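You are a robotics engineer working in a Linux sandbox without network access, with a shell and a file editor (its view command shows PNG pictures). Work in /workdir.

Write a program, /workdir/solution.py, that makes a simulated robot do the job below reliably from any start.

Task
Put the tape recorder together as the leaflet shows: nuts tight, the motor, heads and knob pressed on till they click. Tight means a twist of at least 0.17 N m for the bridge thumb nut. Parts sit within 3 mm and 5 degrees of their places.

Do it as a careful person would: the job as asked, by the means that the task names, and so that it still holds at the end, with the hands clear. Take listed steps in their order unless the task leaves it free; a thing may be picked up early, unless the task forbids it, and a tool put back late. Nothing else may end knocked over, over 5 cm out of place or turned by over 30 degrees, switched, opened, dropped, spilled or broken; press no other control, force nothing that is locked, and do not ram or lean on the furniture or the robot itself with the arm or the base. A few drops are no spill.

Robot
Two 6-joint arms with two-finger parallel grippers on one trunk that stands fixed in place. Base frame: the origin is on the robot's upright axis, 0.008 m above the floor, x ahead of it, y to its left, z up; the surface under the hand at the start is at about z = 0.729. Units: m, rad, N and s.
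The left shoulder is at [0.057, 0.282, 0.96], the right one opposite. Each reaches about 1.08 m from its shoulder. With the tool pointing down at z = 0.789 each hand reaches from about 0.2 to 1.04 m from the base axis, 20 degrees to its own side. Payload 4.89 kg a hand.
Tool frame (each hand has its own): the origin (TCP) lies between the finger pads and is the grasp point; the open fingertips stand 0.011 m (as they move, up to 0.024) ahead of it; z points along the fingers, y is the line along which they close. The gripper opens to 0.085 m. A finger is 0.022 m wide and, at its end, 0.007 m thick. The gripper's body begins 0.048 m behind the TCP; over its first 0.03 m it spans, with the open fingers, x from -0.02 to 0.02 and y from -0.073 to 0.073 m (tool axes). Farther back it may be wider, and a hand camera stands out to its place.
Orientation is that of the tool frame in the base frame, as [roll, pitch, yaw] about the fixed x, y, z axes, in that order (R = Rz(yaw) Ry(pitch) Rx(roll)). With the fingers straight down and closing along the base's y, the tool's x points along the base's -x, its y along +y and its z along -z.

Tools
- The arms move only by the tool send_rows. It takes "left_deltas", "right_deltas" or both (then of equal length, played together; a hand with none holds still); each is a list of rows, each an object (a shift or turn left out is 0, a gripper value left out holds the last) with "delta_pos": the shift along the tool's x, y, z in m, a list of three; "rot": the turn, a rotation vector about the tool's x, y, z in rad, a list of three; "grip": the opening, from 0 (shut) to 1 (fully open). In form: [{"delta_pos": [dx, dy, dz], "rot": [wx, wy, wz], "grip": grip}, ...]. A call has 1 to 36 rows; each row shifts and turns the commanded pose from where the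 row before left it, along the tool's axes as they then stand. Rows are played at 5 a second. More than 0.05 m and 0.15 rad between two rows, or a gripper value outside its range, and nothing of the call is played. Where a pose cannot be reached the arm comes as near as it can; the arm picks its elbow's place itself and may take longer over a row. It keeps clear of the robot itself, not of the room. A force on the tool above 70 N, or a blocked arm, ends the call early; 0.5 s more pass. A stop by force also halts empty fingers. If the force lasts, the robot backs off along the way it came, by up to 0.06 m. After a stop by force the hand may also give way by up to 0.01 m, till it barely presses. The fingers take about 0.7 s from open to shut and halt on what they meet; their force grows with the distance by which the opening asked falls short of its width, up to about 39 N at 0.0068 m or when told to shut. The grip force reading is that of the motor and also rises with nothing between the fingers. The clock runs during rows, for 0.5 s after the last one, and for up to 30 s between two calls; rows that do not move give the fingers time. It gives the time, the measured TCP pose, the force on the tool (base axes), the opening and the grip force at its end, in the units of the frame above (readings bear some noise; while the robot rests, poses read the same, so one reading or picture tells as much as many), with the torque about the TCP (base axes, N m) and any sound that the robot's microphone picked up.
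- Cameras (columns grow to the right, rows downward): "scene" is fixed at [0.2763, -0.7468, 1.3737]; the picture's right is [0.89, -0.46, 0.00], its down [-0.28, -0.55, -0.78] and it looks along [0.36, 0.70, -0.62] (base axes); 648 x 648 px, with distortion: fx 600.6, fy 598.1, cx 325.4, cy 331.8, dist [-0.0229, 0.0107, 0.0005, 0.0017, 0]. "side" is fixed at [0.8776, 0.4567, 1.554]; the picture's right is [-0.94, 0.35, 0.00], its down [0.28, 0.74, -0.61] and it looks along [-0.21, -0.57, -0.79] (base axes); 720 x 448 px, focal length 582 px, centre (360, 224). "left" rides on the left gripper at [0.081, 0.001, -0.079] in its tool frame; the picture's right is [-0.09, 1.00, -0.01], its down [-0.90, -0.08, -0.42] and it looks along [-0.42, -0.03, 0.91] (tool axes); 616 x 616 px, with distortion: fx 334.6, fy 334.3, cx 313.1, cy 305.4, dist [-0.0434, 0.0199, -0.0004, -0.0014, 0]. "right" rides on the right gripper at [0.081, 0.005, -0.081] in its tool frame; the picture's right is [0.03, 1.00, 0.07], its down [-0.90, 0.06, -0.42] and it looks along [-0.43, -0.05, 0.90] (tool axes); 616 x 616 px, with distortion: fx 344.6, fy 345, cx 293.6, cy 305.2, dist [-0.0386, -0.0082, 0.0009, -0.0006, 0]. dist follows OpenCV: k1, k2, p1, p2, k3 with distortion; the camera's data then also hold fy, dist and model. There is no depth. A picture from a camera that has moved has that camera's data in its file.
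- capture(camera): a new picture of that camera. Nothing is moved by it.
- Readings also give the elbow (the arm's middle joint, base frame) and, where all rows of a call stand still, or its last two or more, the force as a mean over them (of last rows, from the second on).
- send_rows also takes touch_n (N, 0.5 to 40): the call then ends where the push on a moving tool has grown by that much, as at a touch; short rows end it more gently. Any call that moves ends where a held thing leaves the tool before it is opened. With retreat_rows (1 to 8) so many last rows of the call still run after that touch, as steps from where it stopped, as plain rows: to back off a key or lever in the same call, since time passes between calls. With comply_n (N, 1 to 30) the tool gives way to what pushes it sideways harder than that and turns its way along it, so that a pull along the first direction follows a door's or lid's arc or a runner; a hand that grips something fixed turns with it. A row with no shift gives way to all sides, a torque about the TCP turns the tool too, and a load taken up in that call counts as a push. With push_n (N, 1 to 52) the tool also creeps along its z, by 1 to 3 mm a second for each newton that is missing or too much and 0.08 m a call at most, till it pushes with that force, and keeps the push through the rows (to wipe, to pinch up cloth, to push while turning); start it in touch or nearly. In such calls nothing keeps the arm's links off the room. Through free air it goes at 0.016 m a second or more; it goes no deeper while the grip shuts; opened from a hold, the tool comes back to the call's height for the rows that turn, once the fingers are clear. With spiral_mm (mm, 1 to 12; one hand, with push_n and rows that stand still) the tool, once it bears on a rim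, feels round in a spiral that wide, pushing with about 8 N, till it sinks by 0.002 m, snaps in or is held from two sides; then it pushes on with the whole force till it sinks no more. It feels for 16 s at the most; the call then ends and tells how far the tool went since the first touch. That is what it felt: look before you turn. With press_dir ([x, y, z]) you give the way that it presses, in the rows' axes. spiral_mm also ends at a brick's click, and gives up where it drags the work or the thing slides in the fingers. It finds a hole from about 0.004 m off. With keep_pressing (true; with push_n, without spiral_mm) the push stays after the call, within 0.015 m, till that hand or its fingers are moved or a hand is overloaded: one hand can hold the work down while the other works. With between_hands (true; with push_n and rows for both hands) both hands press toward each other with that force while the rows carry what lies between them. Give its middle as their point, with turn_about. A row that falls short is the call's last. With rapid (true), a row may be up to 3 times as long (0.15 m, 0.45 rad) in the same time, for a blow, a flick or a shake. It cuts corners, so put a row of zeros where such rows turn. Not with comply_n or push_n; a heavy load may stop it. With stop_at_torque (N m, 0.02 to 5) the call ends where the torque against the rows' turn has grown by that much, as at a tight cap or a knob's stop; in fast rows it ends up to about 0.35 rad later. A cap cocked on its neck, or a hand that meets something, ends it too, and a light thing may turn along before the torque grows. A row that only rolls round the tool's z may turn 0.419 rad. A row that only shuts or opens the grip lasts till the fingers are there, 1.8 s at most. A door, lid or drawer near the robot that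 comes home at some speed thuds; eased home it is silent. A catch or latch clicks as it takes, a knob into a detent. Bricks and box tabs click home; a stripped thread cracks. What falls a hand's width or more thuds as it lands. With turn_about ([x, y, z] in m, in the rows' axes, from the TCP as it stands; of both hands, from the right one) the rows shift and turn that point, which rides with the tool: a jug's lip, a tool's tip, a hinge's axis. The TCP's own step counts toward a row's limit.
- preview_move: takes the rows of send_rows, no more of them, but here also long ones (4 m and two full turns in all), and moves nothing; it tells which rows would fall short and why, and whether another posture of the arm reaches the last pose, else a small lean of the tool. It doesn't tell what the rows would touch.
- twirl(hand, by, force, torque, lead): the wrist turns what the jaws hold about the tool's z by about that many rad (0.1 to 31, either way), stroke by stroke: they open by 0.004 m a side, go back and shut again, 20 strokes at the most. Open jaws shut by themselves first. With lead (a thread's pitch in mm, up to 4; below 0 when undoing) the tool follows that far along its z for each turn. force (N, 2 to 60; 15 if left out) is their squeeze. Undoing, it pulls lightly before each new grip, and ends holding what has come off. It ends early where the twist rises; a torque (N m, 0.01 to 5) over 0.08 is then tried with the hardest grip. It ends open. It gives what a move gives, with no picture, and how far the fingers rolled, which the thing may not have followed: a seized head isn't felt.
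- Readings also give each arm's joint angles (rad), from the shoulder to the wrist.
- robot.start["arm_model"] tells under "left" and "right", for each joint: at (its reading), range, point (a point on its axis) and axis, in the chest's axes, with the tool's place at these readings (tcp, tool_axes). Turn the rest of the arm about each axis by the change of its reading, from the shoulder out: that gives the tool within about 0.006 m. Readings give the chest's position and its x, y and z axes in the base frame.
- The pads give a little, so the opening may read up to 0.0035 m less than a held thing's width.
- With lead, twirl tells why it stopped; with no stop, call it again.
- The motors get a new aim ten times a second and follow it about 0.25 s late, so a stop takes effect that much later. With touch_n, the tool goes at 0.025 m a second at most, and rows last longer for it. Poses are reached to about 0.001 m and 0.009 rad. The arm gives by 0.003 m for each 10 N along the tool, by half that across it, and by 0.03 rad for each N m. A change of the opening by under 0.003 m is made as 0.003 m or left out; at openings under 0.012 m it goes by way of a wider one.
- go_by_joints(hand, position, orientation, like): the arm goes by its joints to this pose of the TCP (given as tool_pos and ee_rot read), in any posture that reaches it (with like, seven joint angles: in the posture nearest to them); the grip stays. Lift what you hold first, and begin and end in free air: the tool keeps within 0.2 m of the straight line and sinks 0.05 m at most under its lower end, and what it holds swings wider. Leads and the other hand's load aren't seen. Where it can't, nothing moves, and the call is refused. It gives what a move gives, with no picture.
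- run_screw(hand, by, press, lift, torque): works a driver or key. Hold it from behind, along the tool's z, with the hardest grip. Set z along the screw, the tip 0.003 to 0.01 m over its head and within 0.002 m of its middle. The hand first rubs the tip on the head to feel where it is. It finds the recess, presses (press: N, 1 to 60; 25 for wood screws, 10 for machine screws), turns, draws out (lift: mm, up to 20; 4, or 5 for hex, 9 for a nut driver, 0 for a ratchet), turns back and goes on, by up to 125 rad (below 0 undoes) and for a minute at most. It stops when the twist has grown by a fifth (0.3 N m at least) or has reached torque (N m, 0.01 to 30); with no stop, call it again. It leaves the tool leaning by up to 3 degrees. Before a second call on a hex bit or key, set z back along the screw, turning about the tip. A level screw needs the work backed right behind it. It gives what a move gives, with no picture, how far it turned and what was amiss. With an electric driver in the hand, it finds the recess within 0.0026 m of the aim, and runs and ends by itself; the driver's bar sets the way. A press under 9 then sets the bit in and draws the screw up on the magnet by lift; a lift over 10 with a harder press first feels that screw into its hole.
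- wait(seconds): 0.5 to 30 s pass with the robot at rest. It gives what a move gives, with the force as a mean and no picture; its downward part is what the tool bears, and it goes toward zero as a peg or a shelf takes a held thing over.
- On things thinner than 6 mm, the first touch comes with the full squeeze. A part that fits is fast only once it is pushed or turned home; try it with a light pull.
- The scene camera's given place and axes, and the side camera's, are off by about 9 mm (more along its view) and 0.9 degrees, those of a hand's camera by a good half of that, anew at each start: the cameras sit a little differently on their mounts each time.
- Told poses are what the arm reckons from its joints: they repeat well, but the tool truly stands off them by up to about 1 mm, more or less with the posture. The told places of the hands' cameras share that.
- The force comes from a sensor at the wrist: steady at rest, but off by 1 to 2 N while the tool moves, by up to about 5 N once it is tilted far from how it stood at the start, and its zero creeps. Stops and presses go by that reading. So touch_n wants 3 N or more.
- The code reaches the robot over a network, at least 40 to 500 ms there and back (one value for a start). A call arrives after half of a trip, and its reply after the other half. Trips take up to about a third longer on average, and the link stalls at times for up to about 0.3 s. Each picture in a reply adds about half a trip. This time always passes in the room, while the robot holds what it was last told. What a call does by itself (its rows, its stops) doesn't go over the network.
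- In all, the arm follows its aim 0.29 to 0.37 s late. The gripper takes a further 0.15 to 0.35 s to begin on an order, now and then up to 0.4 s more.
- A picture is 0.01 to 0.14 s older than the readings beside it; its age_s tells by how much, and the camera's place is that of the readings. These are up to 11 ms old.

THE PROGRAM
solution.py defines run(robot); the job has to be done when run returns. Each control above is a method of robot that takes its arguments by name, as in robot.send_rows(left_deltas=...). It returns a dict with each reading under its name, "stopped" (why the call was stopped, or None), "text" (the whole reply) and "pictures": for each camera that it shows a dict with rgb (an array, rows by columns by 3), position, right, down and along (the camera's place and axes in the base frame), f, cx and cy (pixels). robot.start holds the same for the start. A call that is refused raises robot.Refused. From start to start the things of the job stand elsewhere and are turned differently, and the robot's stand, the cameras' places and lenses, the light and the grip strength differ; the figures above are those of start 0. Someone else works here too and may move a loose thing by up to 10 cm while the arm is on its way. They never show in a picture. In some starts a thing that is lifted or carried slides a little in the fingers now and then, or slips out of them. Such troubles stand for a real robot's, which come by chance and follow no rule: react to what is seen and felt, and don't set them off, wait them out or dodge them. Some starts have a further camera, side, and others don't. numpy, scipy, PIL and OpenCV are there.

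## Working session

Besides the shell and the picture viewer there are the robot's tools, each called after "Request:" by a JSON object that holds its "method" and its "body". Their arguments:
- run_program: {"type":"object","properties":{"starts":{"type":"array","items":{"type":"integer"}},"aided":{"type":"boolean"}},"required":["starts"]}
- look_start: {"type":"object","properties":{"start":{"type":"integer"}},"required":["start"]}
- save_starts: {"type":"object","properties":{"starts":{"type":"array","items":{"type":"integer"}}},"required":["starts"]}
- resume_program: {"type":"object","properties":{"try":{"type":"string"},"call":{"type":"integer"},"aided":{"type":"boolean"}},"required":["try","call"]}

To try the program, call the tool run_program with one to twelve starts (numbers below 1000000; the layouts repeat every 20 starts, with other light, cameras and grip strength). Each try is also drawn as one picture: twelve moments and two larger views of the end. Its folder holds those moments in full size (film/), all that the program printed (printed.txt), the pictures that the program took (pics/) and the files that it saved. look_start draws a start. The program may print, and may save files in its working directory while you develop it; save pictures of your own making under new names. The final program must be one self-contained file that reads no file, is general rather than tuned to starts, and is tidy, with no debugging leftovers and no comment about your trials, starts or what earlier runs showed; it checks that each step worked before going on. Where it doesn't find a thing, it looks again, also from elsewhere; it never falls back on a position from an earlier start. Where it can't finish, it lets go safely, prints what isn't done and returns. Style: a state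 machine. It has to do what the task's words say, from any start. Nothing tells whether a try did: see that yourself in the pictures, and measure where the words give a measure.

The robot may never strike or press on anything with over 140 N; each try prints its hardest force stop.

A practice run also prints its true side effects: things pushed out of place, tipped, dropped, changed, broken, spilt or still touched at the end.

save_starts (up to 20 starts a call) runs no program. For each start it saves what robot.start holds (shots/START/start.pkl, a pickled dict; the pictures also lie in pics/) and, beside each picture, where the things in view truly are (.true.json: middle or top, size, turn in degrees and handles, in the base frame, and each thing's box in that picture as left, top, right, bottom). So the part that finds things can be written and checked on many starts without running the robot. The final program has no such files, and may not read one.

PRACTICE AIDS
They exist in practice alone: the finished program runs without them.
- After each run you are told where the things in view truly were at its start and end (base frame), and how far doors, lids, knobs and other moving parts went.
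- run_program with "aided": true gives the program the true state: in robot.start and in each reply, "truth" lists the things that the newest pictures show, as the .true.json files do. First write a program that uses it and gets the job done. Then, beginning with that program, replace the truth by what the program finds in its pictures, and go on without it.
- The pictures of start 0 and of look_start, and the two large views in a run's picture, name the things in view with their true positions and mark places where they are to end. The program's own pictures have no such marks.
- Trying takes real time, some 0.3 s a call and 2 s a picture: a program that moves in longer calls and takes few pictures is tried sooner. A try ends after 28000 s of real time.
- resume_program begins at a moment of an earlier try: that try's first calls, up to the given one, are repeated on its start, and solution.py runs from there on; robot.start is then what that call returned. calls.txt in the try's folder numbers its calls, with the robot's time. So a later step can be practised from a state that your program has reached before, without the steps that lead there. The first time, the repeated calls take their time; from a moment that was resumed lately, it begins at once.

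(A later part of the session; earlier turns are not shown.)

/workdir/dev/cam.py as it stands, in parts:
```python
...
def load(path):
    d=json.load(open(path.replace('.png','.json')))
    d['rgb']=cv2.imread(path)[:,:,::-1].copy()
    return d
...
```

```bash
cd /workdir && ls && cat parts/10_geometry.py parts/20_shape.py
```

```text
dev
parts
pics
runs
shots
solution.py
start0
v
"""Assembles the tape recorder in the order of its leaflet.

Every part is known as a few cylinders and boxes. Their outlines are fitted to the pictures of the hand cameras, which
gives each pose; the job itself is the state machine at the end of this file.
"""
import itertools
import time
from dataclasses import dataclass, field
from enum import Enum, auto

import cv2
import numpy as np
from scipy.spatial import cKDTree
from scipy.spatial.transform import Rotation

MM = 0.001
DEG = np.pi / 180
X, Y, UP = np.eye(3)


# ---------------------------------------------------------------------------------------------------------- geometry

def pose(position=(0, 0, 0), axes=np.eye(3)):
    result = np.eye(4)
    result[:3, :3] = axes
    result[:3, 3] = position
    return result


def turn(vector):
    """The rotation matrix of a rotation vector."""
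    return cv2.Rodrigues(np.asarray(vector, float))[0]


def turn_vector(axes):
    return Rotation.from_matrix(axes).as_rotvec()


def inverse(frame):
    return pose(-frame[:3, :3].T @ frame[:3, 3], frame[:3, :3].T)


def apply(frame, points):
    return np.asarray(points) @ frame[:3, :3].T + frame[:3, 3]


def shifted(frame, shift):
    return pose(frame[:3, 3] + shift, frame[:3, :3])


def unit(vectors):
    return vectors / np.maximum(np.linalg.norm(vectors, axis=-1, keepdims=True), 1e-12)


def heading(vector):
    return np.arctan2(vector[1], vector[0])


def wrapped(angle):
    return (angle + np.pi) % (2 * np.pi) - np.pi


def angle_between(first, second):
    return np.arccos(np.clip(unit(first) @ unit(second), -1, 1))


def apart(first, second):
    """The level distance of two points."""
    return np.hypot(first[0] - second[0], first[1] - second[1])


def tool_axes(yaw, lean=0.0):
    """The tool pointing down with its camera looking toward yaw; a positive lean tips the fingers that way too."""
    return turn(UP * yaw) @ turn(-Y * lean) @ np.diag([-1.0, 1.0, -1.0])


# ------------------------------------------------------------------------------------------------------------ shapes

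@dataclass
class Round:
    """An upright cylinder, in mm; without height it is a mark or a hole's mouth."""
    radius: float
    bottom: float
    top: float
    paint: str
    x: float = 0.0
    y: float = 0.0
    outlined: bool = True


@dataclass
class Block:
    """A box, in mm; flat in one direction it is a mark or a socket's mouth."""
    length: float
    width: float
    bottom: float
    top: float
    paint: str
    x: float = 0.0
    y: float = 0.0
    outlined: bool = True


class Shape:
    """A rigid thing made of rounds and blocks, scaled to metres."""

    def __init__(self, pieces, scale=1.0):
        size = scale * MM
        self.pieces = pieces
        self.is_round = np.array([isinstance(piece, Round) for piece in pieces])
        self.middles = size * np.array([(piece.x, piece.y, (piece.bottom + piece.top) / 2) for piece in pieces])
        self.halves = size * np.array([
            (*((piece.radius, piece.radius) if is_round else (piece.length / 2, piece.width / 2)),
             (piece.top - piece.bottom) / 2) for piece, is_round in zip(pieces, self.is_round)])
        self.solid = self.halves.min(axis=1) > 0
        self.height = (self.middles + self.halves)[:, 2].max()
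        self.radius = self.halves[:, :2].max()
        self.middle = UP * self.height / 2
        edges = [(np.empty((0, 3)), np.empty((0, 3)))]
        edges += [self._rims(i) if self.is_round[i] else self._borders(i)
                  for i, piece in enumerate(pieces) if piece.outlined]
        self.edge_points, self.edge_ways = (np.vstack(column) for column in zip(*edges))

    def _rims(self, index):
        radius, _, half = self.halves[index]
        count = int(np.clip(round(self.pieces[index].radius / 3) * 8, 16, 40))
        angles = np.arange(count) * 2 * np.pi / count
        outward = np.column_stack([np.cos(angles), np.sin(angles), 0 * angles])
        levels = (-half, half) if half > 0 else (0.0,)
        points = [self.middles[index] + radius * outward + UP * level for level in levels]
        return np.vstack(points), np.tile(np.cross(UP, outward), (len(levels), 1))

    def _borders(self, index):
        half = self.halves[index]
        points, ways = [], []
        for axis in np.flatnonzero(half):
            count = int(np.clip(round(np.sqrt(half[axis] / MM)) * 2, 2, 24))
            for corner in itertools.product(*[{0.0} if i == axis else {-half[i], half[i]} for i in range(3)]):
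                steps = (2 * np.arange(count) + 1 - count) / (count + 0.5) * half[axis]
                points.append(self.middles[index] + corner + np.outer(steps, np.eye(3)[axis]))
                ways.append(np.tile(np.eye(3)[axis], (count, 1)))
        return np.vstack(points), np.vstack(ways)

    def edges(self, eye):
        """Points and directions of all edges, with the flanks that the cylinders show to the eye."""
        tall = self.is_round & (self.halves[:, 2] > 1.6 * MM)
        middles, halves = self.middles[tall], self.halves[tall]
        toward = (eye - middles) * (1, 1, 0)
        cosine = np.minimum(halves[:, :1] / np.maximum(np.linalg.norm(toward, axis=1, keepdims=True), 1e-9), 1)
        toward = unit(toward)
        flanks = [middles + halves[:, :1] * (cosine * toward + side * np.sqrt(1 - cosine ** 2) * np.cross(UP, toward))
                  + UP * halves[:, 2:] * level for side in (-1, 1) for level in (-0.72, -0.36, 0, 0.36, 0.72)]
        return np.vstack([self.edge_points, *flanks]), np.vstack([self.edge_ways, np.tile(UP, (10 * len(middles), 1))])

    def hides(self, points, eye, margin=-0.1 * MM):
        """Which points the solid pieces, grown by the margin, hide from the eye."""
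        halves, is_round = self.halves[self.solid] + margin, self.is_round[self.solid]
        start = points[:, None] - self.middles[self.solid]
        ray = (eye - points)[:, None] + 1e-12
        first, second = (-halves - start) / ray, (halves - start) / ray
        enter, leave = np.minimum(first, second).max(axis=2), np.maximum(first, second).min(axis=2)
        level = (ray[..., :2] ** 2).sum(axis=2)
        nearest = -(start[..., :2] * ray[..., :2]).sum(axis=2) / level
        chord = np.sqrt(np.maximum(nearest ** 2 - ((start[..., :2] ** 2).sum(axis=2) - halves[:, 0] ** 2) / level, 0))
        enter = np.where(is_round, np.maximum(enter, nearest - chord), enter)
        leave = np.where(is_round, np.minimum(leave, nearest + chord), leave)
        return (np.minimum(leave, 1) > np.maximum(enter, 0)).any(axis=1)

    def distances(self, points):
        """The distance of each point from each solid piece, below zero inside it."""
        offset = np.abs(points[:, None] - self.middles[self.solid])
        outside = offset - self.halves[self.solid]
        is_round = self.is_round[self.solid]
        outside[:, is_round, 0] = np.hypot(offset[:, is_round, 0], offset[:, is_round, 1]) \
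            - self.halves[self.solid][is_round, 0]
        outside[:, is_round, 1] = -1
        return np.linalg.norm(np.maximum(outside, 0), axis=2) + np.minimum(outside.max(axis=2), 0)


def tip_reach(gap):
    """How far the fingertips stand ahead of the TCP at an opening; they swing on links of 57 mm."""
    return np.sqrt(0.057 ** 2 - ((gap - 0.0127) / 2) ** 2) - 0.0326


def finger_pieces(gap):
    half, tip = gap / 2 / MM, tip_reach(gap) / MM
    pieces = []
    for side in (-1, 1):
        pieces += [Block(22, 7.5, tip - 38, tip, 'black', y=side * (half + 3.75)),
                   Block(16, 14, tip - 38, tip - 7, 'black', y=side * (half + 7)),
                   Block(28, 38, tip - 52, tip - 36, 'black', y=side * (half + 19))]
    return pieces + [Block(40, 150, -95, tip - 48, 'black')]
```

```bash
cd /workdir && cat parts/40_arm.py dev/rec.py dev/view0.py
```

```text
# -------------------------------------------------------------------------------------------------------------- arms

ROW_STEP, ROW_TURN, ROWS_PER_CALL = 0.045, 0.14, 36
FULL_GAP = 0.085


class Arm:
    """One arm with its gripper and camera. It keeps track of the commanded pose, on which the rows build."""

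    def __init__(self, robot, side):
        self.robot, self.side = robot, side
        self.sign = 1 if side == 'left' else -1
        self.camera_fix = np.eye(4)
        self.load = None
        self.read(robot.start)
        self.aim = self.tool.copy()
        model = robot.start['arm_model'][side]
        points = np.array(model['point']) + robot.start['chest position']
        across = np.array(model['axis'][1])
        self.base = points[0]
        self.upper_arm, self.forearm = (np.linalg.norm(np.cross(points[b] - points[a], across))
                                        for a, b in ((1, 3), (3, 4)))
        self.side_step = (points[6] - points[0]) @ across
        self.wrist_step = abs((points[6] - points[5]) @ model['axis'][5])
        self.hand_length = abs((np.array(model['tcp']) - model['point'][5]) @ model['axis'][6])

    def read(self, reply):
        def reading(name):
            return reply[f'{self.side}_{name}']
        self.tool = pose(reading('tool_pos'), Rotation.from_euler('xyz', reading('ee_rot')).as_matrix())
        self.force, self.torque = np.array(reading('ft_force')), np.array(reading('wrist_torque'))
        self.gap, self.stopped, self.text = reading('finger_gap'), reply['stopped'], reply['text']

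    def posture(self, tool):
        """The arm's heading and the places of its wrist joints for a tool pose."""
        outer = tool[:3, 3] - self.hand_length * tool[:3, 2]
        way = heading(outer - self.base) - np.arcsin(self.side_step / max(apart(outer, self.base), 0.2))
        across = np.array([-np.sin(way), np.cos(way), 0])
        middle = outer + self.wrist_step * unit(np.cross(across, tool[:3, 2]))
        return way, outer, middle, middle - self.side_step * across

    def roll(self, tool):
        """The hand's turn against the arm's heading, which the last joint has to make."""
        return wrapped(heading(tool[:3, 1]) - np.pi / 2 - self.posture(tool)[0])

    def strain(self, tool):
        """Zero for an easy pose, one at the end of the arm's reach or of its wrist's turn."""
        stretch = np.linalg.norm(self.posture(tool)[3] - self.base)
        far = (stretch - (self.upper_arm + self.forearm - 0.046)) / 0.04
        return max(0.0, far, (0.26 - stretch) / 0.08, (abs(self.roll(tool)) - 120 * DEG) / (40 * DEG))

    def route(self, start, goal, step=ROW_STEP):
        """Poses, a row apart, on the straight way; the hand turns the way round that its last joint allows."""
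        spin = self.roll(goal) + self.posture(goal)[0] - self.roll(start) - self.posture(start)[0]
        tilt = turn_vector((turn(UP * spin) @ start[:3, :3]).T @ goal[:3, :3])
        shift = goal[:3, 3] - start[:3, 3]
        count = int(np.ceil(max(np.linalg.norm(shift) / step, np.hypot(spin, np.linalg.norm(tilt)) / ROW_TURN, 1)))
        return [pose(start[:3, 3] + shift * part, turn(UP * spin * part) @ start[:3, :3] @ turn(tilt * part))
                for part in np.arange(1, count + 1) / count]

    @staticmethod
    def rows(poses):
        steps = [inverse(before) @ after for before, after in zip(poses, poses[1:])]
        return [{'delta_pos': step[:3, 3].tolist(), 'rot': turn_vector(step[:3, :3]).tolist()} for step in steps]

    def send(self, rows, **options):
        self.read(self.robot.send_rows(**{f'{self.side}_deltas': rows}, **options))

    def move(self, *goals, step=ROW_STEP, gap=None, **options):
        """Goes through the goals on straight lines and tells whether it got there without a stop."""
        poses = [self.aim]
        for goal in goals:
            poses += self.route(poses[-1], goal, step)
        for first in range(0, len(poses) - 1, ROWS_PER_CALL):
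            stretch = poses[first:first + ROWS_PER_CALL + 1]
            rows = self.rows(stretch)
            if gap is not None:
                rows[0]['grip'] = float(np.clip(gap / FULL_GAP, 0, 1))
            self.send(rows, **options)
            if self.stopped:
                self.aim = self._halted_aim(stretch)
                return False
            self.aim = stretch[-1]
        return True

    def _halted_aim(self, poses):
        """After a stop the commanded pose lies on the way, as far along as the tool got."""
        places = np.array([frame[:3, 3] for frame in poses])
        legs = np.diff(places, axis=0)
        parts = ((self.tool[:3, 3] - places[:-1]) * legs).sum(axis=1) / np.maximum((legs ** 2).sum(axis=1), 1e-12)
        nearest = places[:-1] + legs * np.clip(parts, 0, 1)[:, None]
        leg = np.linalg.norm(nearest - self.tool[:3, 3], axis=1).argmin()
        turning = np.linalg.norm(turn_vector(poses[leg][:3, :3].T @ poses[leg + 1][:3, :3])) > 0.005
        return pose(nearest[leg], (self.tool if turning else poses[leg])[:3, :3])

    def grip(self, gap):
        self.send([{'grip': float(np.clip(gap / FULL_GAP, 0, 1))}])

    def rest(self, seconds=0.5):
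        self.read(self.robot.wait(seconds=seconds))

    def look(self):
        self.rest()
        return View(self.robot.capture(camera=self.side)['pictures'][self.side], self)



class Recorder:
    def __init__(self, robot):
        self._robot = robot
        self.start = robot.start
        self.Refused = robot.Refused
        self._file = open('log.pkl', 'wb')
        self._save('start', {}, robot.start)

    def _save(self, name, kwargs, reply):
        import pickle
        reply = dict(reply)
        if 'pictures' in reply:
            reply['pictures'] = {k: dict(p, rgb=cv2.imencode('.png', np.ascontiguousarray(p['rgb']))[1])
                                 for k, p in reply['pictures'].items() if k in ('left', 'right')}
        pickle.dump((name, kwargs, reply), self._file)
        self._file.flush()
        self.count = getattr(self, 'count', -1) + 1
        if 'time' in reply:
            self.time = reply['time']
        if reply.get('truth'):
            self.truth = reply['truth']

    def __getattr__(self, name):
        if name in ('count', 'truth', 'time'):
        def call(**kwargs):
            try:
                reply = getattr(self._robot, name)(**kwargs)
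            except self._robot.Refused as error:
                self._save(name, kwargs, {'refused': str(error)})
                raise
            self._save(name, kwargs, reply)
            return reply
        return call

class View:
    def __init__(self, picture, tool, gap, fix):
        self.image = cv2.GaussianBlur(np.asarray(picture['rgb'], np.float32), (0, 0), 0.7)
        axes = np.column_stack([picture['right'], picture['down'], picture['along']])
        self.told = pose(picture['position'], Rotation.from_matrix(axes).as_matrix())
        self.frame = self.told @ fix
        self.focal = np.array([picture['f'], picture.get('fy', picture['f'])])
        self.centre = np.array([picture['cx'], picture['cy']])
        self.lens = np.asarray(picture.get('dist', np.zeros(5)), float)
        self.tool=tool; self.gap=gap
        self.fingers=Shape(finger_pieces(gap))
    def pixels(self, points):
        depth = np.maximum(points[..., 2], 1e-3)
        x, y = np.clip(points[..., 0] / depth, -1.5, 1.5), np.clip(points[..., 1] / depth, -1.5, 1.5)
        k1, k2, p1, p2, k3 = self.lens
        square = x * x + y * y
        radial = 1 + square * (k1 + square * (k2 + square * k3))
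        return np.stack([x * radial + 2 * p1 * x * y + p2 * (square + 2 * x * x),
                         y * radial + 2 * p2 * x * y + p1 * (square + 2 * y * y)], axis=-1) * self.focal + self.centre
    def project(self, points):
        return self.pixels(apply(inverse(self.frame), points))
    def sample(self, pixels):
        flat=np.asarray(pixels,np.float32).reshape(len(pixels),-1,2)
        return cv2.remap(self.image,flat,None,cv2.INTER_CUBIC,borderMode=cv2.BORDER_REPLICATE).reshape(*pixels.shape[:-1],3)
    def snap(self, uv, normal, reach):
        steps=np.arange(-reach-1,reach+1.01,.5)
        along=normal[:,::-1]*(1,-1)
        pts=uv[:,None,None]+steps[None,:,None,None]*normal[:,None,None]+np.array([-1,0,1])[None,None,:,None]*along[:,None,None]
        prof=self.sample(pts).mean(axis=2)
        sl=np.linalg.norm(prof[:,2:]-prof[:,:-2],axis=2)
        a,b,c=sl[:,:-2],sl[:,1:-1],sl[:,2:];t=steps[2:-2]
        val=np.where((b>=a)&(b>c),np.sqrt(b)*np.exp(-.7*(t/reach)**2),0)
        k=val.argmax(axis=1);i=np.arange(len(uv))
        a,b,c=a[i,k],b[i,k],c[i,k]
        off=t[k]+.25*(a-c)/np.minimum(a-2*b+c,-1e-6)
        w=np.where(val[i,k]>0,b*b/(b*b+64),0)
        return np.where(w>0,off,0),w
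```

```bash
cd /workdir && cat dev/meas.py dev/m2.py; sed -n '/^def run/,$p' solution.py
```

```text
import sys,pickle
exec(open('parts/10_geometry.py').read());exec(open('parts/20_shape.py').read());exec(open('dev/view0.py').read())
np.set_printoptions(precision=2,suppress=True,linewidth=200)
def mkview(l,fix=np.eye(4)):
    h=l['hand'];r=l['read']
    v=View(l['pic'],pose(r[h+'_tool_pos'],Rotation.from_euler('xyz',r[h+'_ee_rot']).as_matrix()),r[h+'_finger_gap'],fix);v.hand=h;v.raw=l['pic']['rgb'];return v
def small(x): return pose(np.array(x[:3])*MM,turn(np.array(x[3:6])*MM))
def fit(P,sig,build,views,reaches,verbose=True):
    """P dict of params; build(P,i)->(Shape, camera-from-object)."""
    keys=[k for k in P if sig.get(k,0)>0];P0={k:(0 if k[0]=='v' and k[1].isdigit() else x) for k,x in P.items()}
    for reach in reaches:
        H=np.diag([1/sig[k]**2 for k in keys]);g=np.array([(P0[k]-P[k])/sig[k]**2 for k in keys]);allr=[];allw=[]
        for i,v in enumerate(views):
            def pts(Q):
                sh,T=build(Q,i);eye=inverse(T)[:3,3];p,w=sh.edges(eye);return sh,T,eye,p,w
            sh,T,eye,p,w=pts(P)
            uv=v.pixels(apply(T,p));d=v.pixels(apply(T,p+w*1e-4))-uv;n=unit(d)[:,::-1]*(1,-1)
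            TT=inverse(v.tool)@v.frame
            ok=~sh.hides(p,eye)&(uv>8).all(1)&(uv<607).all(1)
            if not getattr(v,'own',False): ok&=~v.fingers.hides(apply(TT@T,p),TT[:3,3],4*MM)
            if not ok.any(): continue
            off,wt=v.snap(uv[ok],n[ok],reach)
            wt=wt/(1+(off/(reach*.3))**2)
            J=np.zeros((ok.sum(),len(keys)))
            for j,k in enumerate(keys):
                if k.startswith('v') and k[1].isdigit() and not k.startswith('v%d_'%i): continue
                Q=dict(P);Q[k]+=1e-4;_,T2,_,p2,_=pts(Q)
                if len(p2)==len(p): J[:,j]=((v.pixels(apply(T2,p2))-uv)*n).sum(1)[ok]/1e-4
            H+=J.T@(J*wt[:,None])/.25;g+=J.T@(wt*off)/.25;allr.append(off);allw.append(wt)
            v.dbg=(uv[ok],n[ok],off,wt)
        dx=np.linalg.solve(H,g)
        for k,d in zip(keys,dx): P[k]+=d
        r=np.concatenate(allr);w=np.concatenate(allw)
    if verbose: print('rms',np.sqrt((w*r*r).sum()/w.sum()),w.mean())
    return P
def draw(v,size=600,pad=12):
    uv,n,off,wt=v.dbg;c=(uv.min(0)+uv.max(0))/2;r=(uv.max(0)-uv.min(0)).max()/2+pad;s=size/2/r
    M=np.array([[-s,0,size/2+s*c[0]],[0,-s,size/2+s*c[1]]])
    im=cv2.warpAffine(v.raw[:,:,::-1].copy(),M,(size,size),flags=cv2.INTER_CUBIC)
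    im=(255*(im/255.)**.75).astype(np.uint8)
    for p,w in zip(uv@M[:,:2].T+M[:,2],wt): cv2.circle(im,tuple(np.round(p*16).astype(int)),20,(0,255,0) if w>.3 else (255,0,255),-1,cv2.LINE_AA,4)
    return im
def show(P): print({k:round(float(x),2) for k,x in P.items() if not(k[0]=='v' and k[1].isdigit())})
class Pads:
    def __init__(s,gap,dy=0,dz=0,dx=0):
        tip=tip_reach(gap)+dz*MM;p=[];w=[]
        for side in(-1,1):
            y=side*(gap/2+dy*MM)
            for z in np.linspace(-33,-6,10): p.append((-(11+dx)*MM,y,tip+z*MM));w.append(UP)
            for x in np.linspace(-6,6,8): p.append((x*MM,y,tip));w.append(X)
        s.p=np.array(p);s.w=np.array(w)
    def edges(s,eye): return s.p,s.w
    def hides(s,p,e): return np.zeros(len(p),bool)
exec(open('dev/meas.py').read())
import copy
L=pickle.load(open('runs/003_start0/log.pkl','rb'));L4=pickle.load(open('runs/004_start0/log.pkl','rb'))
views=[mkview(l) for l in L if l['tag']=='case'];N=len(views)
for l in [L[i] for i in (14,16,18,31,33,39,43,45)]+L4[1:5]:
    v=mkview(l);v.own=True;views.append(v)
G=dict(Ln=232,W=161,H=31.3,dl=225.5,dw=154.5,dz=30.5,sx=-50,sy=42,tx=50,ty=42,hx=-28,hy=-4.3,hr=13.3,ix=-6.3,iy=-11.8,fx=34,fy=-26.2,kx=98,ky=6,lx=-72,ly=-40.3,rx=72,ry=-40.3,cr=6,ch=31,pr=2.9,sh=68.5,ih=46,fh=42,kh=43,kr=2.9,br=5.9,bh=51,tr=3,th=67)
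def pieces(p):
    o=[Block(p['Ln'],p['W'],p['H'],p['H'],'red'),Block(p['dl'],p['dw'],p['dz'],p['dz'],'cream'),Round(p['hr'],p['dz'],p['dz'],'red',p['hx'],p['hy'])]
    for s in(-1,1): o+=[Block(3,161,0,p['H'],'red',s*(p['dl']/2+1.5),0,False),Block(232,3,0,p['H'],'red',0,s*(p['dw']/2+1.5),False)]
    for a,h,r,c in(('s','sh','pr','ch'),('t','sh','pr','ch'),('i','ih','pr','ch'),('f','fh','pr','ch'),('k','kh','kr','ch')):
        o+=[Round(p['cr'],p[c],p[c],'brass',p[a+'x'],p[a+'y']),Round(p[r],p[c],p[h],'gray',p[a+'x'],p[a+'y'])]
    for a in 'lr': o+=[Round(p['br'],p['dz'],p['bh'],'gray',p[a+'x'],p[a+'y']),Round(p['tr'],p['bh'],p['th'],'gray',p[a+'x'],p[a+'y'])]
    return o
P=dict(G,x=676,y=-162,z=730,yaw=-93.2,s=92.5,pdy=0,pdz=0,pdx=0)
sig=dict(x=5,y=5,z=5,yaw=2,s=3)
for h,o in(('left',[.5,-2.3,-3,-1,-7.7,2]),('right',[6.4,0,-8,-3,-9.6,10])):
    for j in range(6): P[h+str(j)]=o[j];sig[h+str(j)]=6 if j<3 else 10
for i in range(N):
    for j in range(6): P['v%d_%d'%(i,j)]=0;sig['v%d_%d'%(i,j)]=.15 if j<3 else .4
cache={}
def build(p,i):
    v=views[i]
    C=v.told@small([p[v.hand+str(j)] for j in range(6)])
    if i>=N: return Pads(v.gap,p['pdy'],p['pdz'],p['pdx']),inverse(C)@v.tool
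    key=tuple(p[k] for k in G)+(p['s'],)
    if key not in cache: cache[key]=Shape(pieces(p),p['s']/100)
    C=C@small([p['v%d_%d'%(i,j)] for j in range(6)])
    return cache[key],inverse(C)@pose(np.array([p['x'],p['y'],p['z']])*MM,turn(UP*p['yaw']*DEG))
fit(P,sig,build,views,[8,8,6,6,4,4,4,3,3]);show(P)
sig.update({k:1 for k in G if k not in('lx','rx','dz','sy','ty')})
sig.update(pdy=.3,pdz=.3,pdx=.3)
fit(P,sig,build,views,[3]*6+[2]*12);show(P)
for i,v in enumerate(views[:N]): print(v.hand,v.told[:3,:3]@[P['v%d_%d'%(i,j)] for j in range(3)],v.told[:3,:3]@[P['v%d_%d'%(i,j)] for j in range(3,6)])
for v in views[N:]: o=v.dbg[2];print(v.hand,v.gap,np.array([np.median(o[a:b]) for a,b in((0,5),(5,10),(10,18),(18,23),(23,28),(28,36))]))
pickle.dump(P,open('dev/case_fit.pkl','wb'))
cv2.imwrite('v/a.png',np.hstack([draw(views[i],900) for i in (8,N)]))
def run(robot):
    robot=Recorder(robot)
    arms=[Arm(robot,s) for s in('left','right')]
    t=[t for t in robot.start['truth'] if 'case' in t['name']][0]
    c=np.array(t['centre']);c[2]=t['foot_top_z'][0]
    park=lambda a:pose((.5,a.sign*.55,c[2]+.3),tool_axes(0))
    errs=[]
    def go(a,T):
        if a.strain(T)>1: print('skip',a.side,T[:3,3]);return
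        a.move(T);a.look();errs.append(np.r_[(a.tool-T)[:3,3],turn_vector(a.tool[:3,:3]@T[:3,:3].T)]*1000)
    arms[1].move(park(arms[1]))
    for a in arms:
        s=a.sign
        go(a,pose((.62,s*.15,.737+.34),tool_axes(0)))
        for yaw,lean,d in ((-70,0,.12),(70,0,.12),(0,25,.15)):
            R=tool_axes(yaw*DEG+heading(c-a.base),lean*DEG)
            T=pose(c+UP*.03-R@[-.02,0,d],R)
            while a.strain(T)>.8: T=shifted(T,-.01*unit((T[:3,3]-a.base)*[1,1,0]))
            go(a,T)
        for dx,dy,h in((-.17,.09,.19),(-.17,.29,.19),(0,.29,.24),(.1,.25,.3)):
            T=pose(c+[dx,s*dy,h],tool_axes(0))
            while a.strain(T)>.8: T=shifted(T,-.01*unit((T[:3,3]-a.base)*[1,1,0]))
            go(a,T)
        a.move(park(a))
    print(np.round(np.abs(errs).max(0),1),np.round(np.std(errs,0),2))
```

View /workdir/start0/pics/000_scene.png

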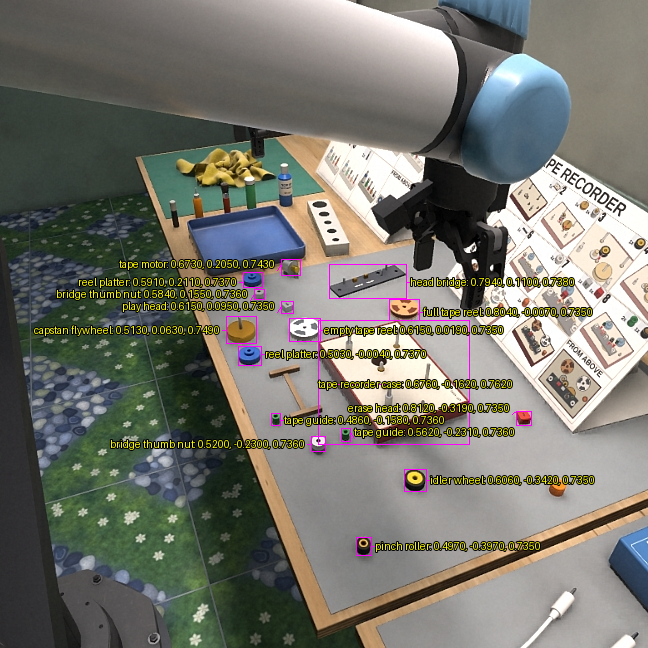

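```bash
cd /workdir && ls shots/0 shots/0/pics && python3 -c "
import json
for c in ('scene','left','right','side'):
    t=json.load(open('shots/0/pics/000_%s.true.json'%c))
    print(c, type(t), len(t))
    if c=='scene':
        for x in (t if isinstance(t,list) else t['things']): print(x)
"; ls runs
```

```text
shots/0:
pics
start.pkl

shots/0/pics:
000_left.json
000_left.png
000_left.true.json
000_right.json
000_right.png
000_right.true.json
000_scene.json
000_scene.png
000_scene.true.json
000_side.json
000_side.png
000_side.true.json
scene <class 'dict'> 2
{'name': 'tape recorder case', 'centre': [0.676, -0.162, 0.762], 'size': [0.214, 0.149, 0.067], 'yaw': -93.0, 'tilt': 0, 'foot_top_z': [0.729, 0.796], 'box': [318, 320, 469, 444]}
{'name': 'capstan flywheel', 'centre': [0.513, 0.063, 0.749], 'size': [0.05, 0.05, 0.039], 'yaw': -39.0, 'tilt': 0, 'foot_top_z': [0.729, 0.768], 'box': [226, 316, 256, 343]}
{'name': 'idler wheel', 'centre': [0.606, -0.342, 0.735], 'size': [0.028, 0.028, 0.011], 'yaw': -169.0, 'tilt': 0, 'foot_top_z': [0.729, 0.74], 'box': [404, 469, 426, 491]}
{'name': 'reel platter', 'centre': [0.591, 0.211, 0.737], 'size': [0.037, 0.037, 0.017], 'yaw': -2.0, 'tilt': 0, 'foot_top_z': [0.729, 0.746], 'box': [243, 272, 262, 287]}
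{'name': 'reel platter', 'centre': [0.503, -0.004, 0.737], 'size': [0.037, 0.037, 0.017], 'yaw': 64.0, 'tilt': 0, 'foot_top_z': [0.729, 0.746], 'box': [238, 346, 261, 365]}
{'name': 'head bridge', 'centre': [0.794, 0.11, 0.738], 'size': [0.155, 0.039, 0.018], 'yaw': 4.0, 'tilt': 0, 'foot_top_z': [0.729, 0.748], 'box': [329, 264, 406, 298]}
{'name': 'pinch roller', 'centre': [0.497, -0.397, 0.735], 'size': [0.017, 0.017, 0.012], 'yaw': -3.0, 'tilt': 0, 'foot_top_z': [0.729, 0.741], 'box': [356, 537, 371, 555]}
{'name': 'tape guide', 'centre': [0.486, -0.158, 0.736], 'size': [0.012, 0.012, 0.013], 'yaw': 28.0, 'tilt': 0, 'foot_top_z': [0.729, 0.742], 'box': [271, 413, 280, 425]}
{'name': 'tape guide', 'centre': [0.562, -0.231, 0.736], 'size': [0.012, 0.012, 0.013], 'yaw': 146.0, 'tilt': 0, 'foot_top_z': [0.729, 0.742], 'box': [341, 428, 350, 441]}
{'name': 'full tape reel', 'centre': [0.804, -0.007, 0.735], 'size': [0.054, 0.054, 0.011], 'yaw': -10.0, 'tilt': 0, 'foot_top_z': [0.729, 0.74], 'box': [389, 299, 419, 320]}
{'name': 'empty tape reel', 'centre': [0.615, 0.019, 0.735], 'size': [0.054, 0.054, 0.011], 'yaw': 39.0, 'tilt': 0, 'foot_top_z': [0.729, 0.74], 'box': [289, 318, 320, 341]}
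{'name': 'tape motor', 'centre': [0.673, 0.205, 0.743], 'size': [0.03, 0.03, 0.036], 'yaw': 108.0, 'tilt': 82, 'foot_top_z': [0.726, 0.76], 'box': [281, 259, 300, 275]}
{'name': 'bridge thumb nut', 'centre': [0.584, 0.155, 0.736], 'size': [0.02, 0.02, 0.014], 'yaw': -109.0, 'tilt': 0, 'foot_top_z': [0.729, 0.743], 'box': [254, 289, 264, 299]}
{'name': 'bridge thumb nut', 'centre': [0.52, -0.23, 0.736], 'size': [0.02, 0.02, 0.014], 'yaw': 69.0, 'tilt': 0, 'foot_top_z': [0.729, 0.743], 'box': [311, 436, 325, 451]}
{'name': 'erase head', 'centre': [0.812, -0.319, 0.735], 'size': [0.016, 0.012, 0.016], 'yaw': 160.0, 'tilt': 90, 'foot_top_z': [0.729, 0.741], 'box': [516, 411, 531, 425]}
{'name': 'play head', 'centre': [0.615, 0.095, 0.735], 'size': [0.016, 0.012, 0.016], 'yaw': 7.0, 'tilt': 90, 'foot_top_z': [0.729, 0.741], 'box': [281, 301, 293, 313]}
left <class 'dict'> 2
right <class 'dict'> 2
side <class 'dict'> 2
002_start0
003_start0
004_start0
006_start1
006_start3
006_start5
006_start7
007_start0
007_start12
007_start14
007_start16
007_start18
007_start2
007_start8
007_start9
```

```bash
cd /workdir && python3 -c "
import pickle
P=pickle.load(open('dev/case_fit.pkl','rb'))
print({k:round(float(x),2) for k,x in P.items() if not(k[0]=='v' and k[1].isdigit())})
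"; cat dev/m3.py | head -70; sed -n '/^class View/,/^class Recorder/p' solution.py | head -20
```

```text
{'Ln': 232.18, 'W': 161.04, 'H': 31.37, 'dl': 225.77, 'dw': 154.65, 'dz': 30.5, 'sx': -50.16, 'sy': 42.0, 'tx': 50.14, 'ty': 42.0, 'hx': -28.02, 'hy': -4.5, 'hr': 13.39, 'ix': -6.41, 'iy': -12.0, 'fx': 34.05, 'fy': -26.41, 'kx': 98.17, 'ky': 5.64, 'lx': -72.0, 'ly': -40.48, 'rx': 72.0, 'ry': -40.46, 'cr': 6.2, 'ch': 31.49, 'pr': 2.94, 'sh': 68.22, 'ih': 45.77, 'fh': 41.79, 'kh': 42.84, 'kr': 2.95, 'br': 5.8, 'bh': 51.12, 'tr': 2.97, 'th': 66.23, 'x': 675.59, 'y': -162.1, 'z': 730.7, 'yaw': -93.21, 's': 92.23, 'pdy': -0.03, 'pdz': -0.4, 'pdx': -0.41, 'left0': 0.37, 'left1': -2.32, 'left2': -2.44, 'left3': -1.56, 'left4': -7.56, 'left5': 1.67, 'right0': 6.35, 'right1': -0.28, 'right2': -7.22, 'right3': -3.09, 'right4': -9.64, 'right5': 9.97}
exec(open('dev/meas.py').read())
L=pickle.load(open('runs/003_start0/log.pkl','rb'));L4=pickle.load(open('runs/004_start0/log.pkl','rb'))
C=pickle.load(open('dev/case_fit.pkl','rb'));S=.923
fix={h:small([C[h+str(j)] for j in range(6)]) for h in('left','right')}
ims=[]
def go(name,ls,G,pieces,pos,yaw=0,tilt=0,fixed=(),free=()):
    views=[mkview(l,fix[l['hand']]) for l in ls]
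    P=dict(G,x=pos[0],y=pos[1],z=pos[2] if len(pos)>2 else 729.2,yaw=yaw,tilt=tilt);sig=dict(x=2,y=2,z=.2,yaw=2)
    for k in free: sig[k]=1
    def build(p,i):
        return Shape(pieces(p),S),inverse(views[i].frame)@pose(np.array([p['x'],p['y'],p['z']])*MM,turn(UP*p['yaw']*DEG)@turn(X*p['tilt']*DEG))
    fit(P,sig,build,views,[6,6,4,4],False)
    sig.update({k:1 for k in G if k not in fixed})
    fit(P,sig,build,views,[6,6,5,4,4,3,3,2,2,2],False);print(name,end=' ');show(P)
    ims.extend(draw(v,320) for v in (views[0],views[-1]))
    return views
T=lambda t:[l for l in L if l['tag']==t]
go('knob',T('knob'),dict(r=10.5,h=15,r2=8,h2=17),lambda p:[Round(p['r'],0,p['h'],''),Round(p['r2'],p['h2'],p['h2'],'')],(766,-435))
go('idler',L4[1:3],dict(r=15,h=12,r2=11,r3=4,r4=3.2),lambda p:[Round(p['r'],0,p['h'],''),Round(p['r2'],p['h'],p['h'],''),Round(p['r4'],11.3,11.3,'')],(606,-342),fixed=['h'])
go('pinch',T('pinch'),dict(r=9.2,h=13,r2=6,r3=3.7),lambda p:[Round(p['r'],0,p['h'],''),Round(p['r2'],p['h'],p['h'],''),Round(p['r3'],p['h'],p['h'],'')],(497,-397))
go('nut',T('nut'),dict(r=10.7,h=15,b=4,r2=6.5,r3=3.4),lambda p:[Round(p['r'],p['b'],p['h'],''),Round(p['r2'],0,p['b'],''),Round(p['r3'],p['h'],p['h'],'')],(520,-230))
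go('guide',T('guide'),dict(r=6.5,h=14,b=2,r2=5.7,r3=3.6),lambda p:[Round(p['r'],0,p['b'],''),Round(p['r2'],p['b'],p['h']-p['b'],''),Round(p['r'],p['h']-p['b'],p['h'],''),Round(p['r3'],p['h'],p['h'],'')],(486,-158))
go('fly',T('fly'),dict(r=27,h=13,r2=3,h2=40),lambda p:[Round(p['r'],0,p['h'],''),Round(p['r2'],p['h'],p['h2'],'')],(513,63))
go('platter',T('platter'),dict(r=20,h=12,r2=9,h2=18,r3=3.5),lambda p:[Round(p['r'],0,p['h'],''),Round(p['r2'],p['h'],p['h2'],''),Round(p['r3'],p['h2'],p['h2'],'')],(591,211))
go('empty',T('empty'),dict(r=29,h=12,b=1.5,r3=3.7),lambda p:[Round(p['r'],0,p['b'],''),Round(p['r'],p['h']-p['b'],p['h'],''),Round(p['r3'],p['h'],p['h'],'')],(615,19))
go('full',T('full'),dict(r=29,h=12,b=1.5,r3=3.7,r2=27),lambda p:[Round(p['r'],0,p['b'],''),Round(p['r2'],p['b'],p['h']-p['b'],''),Round(p['r'],p['h']-p['b'],p['h'],''),Round(p['r3'],p['h'],p['h'],'')],(804,-7))
a=turn(UP*18*DEG)@turn(X*82*DEG)@UP
go('motor',T('motor'),dict(r=13,h=23,r2=16,h2=25,r3=7,h3=39),lambda p:[Round(p['r'],0,p['h'],''),Round(p['r2'],p['h'],p['h2'],''),Round(p['r3'],p['h2'],p['h3'],'')],np.array([673,205,743.5])-a*18,18,82,free=['z','tilt'])
R=turn(UP*160*DEG)@turn(X*90*DEG)
hd=lambda p:[Block(p['l'],p['w'],0,p['h'],''),Block(p['ml'],0,p['m0'],p['m1'],'',0,p['w']/2),Block(p['sl'],p['sw'],0,0,'')]
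go('erase',T('erase'),dict(l=17,w=13,h=17,ml=3,m0=4.5,m1=12.5,sl=12,sw=8),hd,np.array([812,-319,735.2])-R@UP*7.85,160,90)
R=turn(UP*173*DEG)@turn(X*90*DEG)
go('erase',L4[1:3]+L4[:1],dict(l=17,w=13,h=17,ml=3,m0=4.5,m1=12.5,sl=12,sw=8),hd,np.array([733,-331,735.2])-R@UP*7.85,173,90)
def br(p):
    t=p['t'];o=[Block(p['l'],p['w'],0,t,'')]
    for k in 'abc': o.append(Round(p['hr' if k!='c' else 'cr'],t,t,'',p[k+'x'],p[k+'y']))
    for k in 'def': o.append(Round(p['pr'],t,p['ph'],'',p[k+'x'],p[k+'y']))
    for k in 'gi': o.append(Block(p['bl'],p['bw'],t,p['bh'],'',p[k+'x'],p[k+'y']))
    return o
v=go('bridge',T('bridge')+T('full')+[L[39]],dict(l=168,w=42,t=4,hr=3.7,cr=4.5,ax=-72,ay=0,bx=72,by=0,cx=34,cy=14,dx=-54,dy=14,ex=57,ey=14,fx=34,fy=1.5,pr=2.9,ph=18,gx=-29,gy=10,ix=0,iy=10,bl=9,bw=5,bh=11),br,(794,110),4)
ims=ims[:-2]
cv2.imwrite('v/a.png',np.vstack([np.hstack(ims[k*6:k*6+6]) for k in range(4)]+[np.hstack([draw(x,960)[300:660] for x in v[:2]])]))
```

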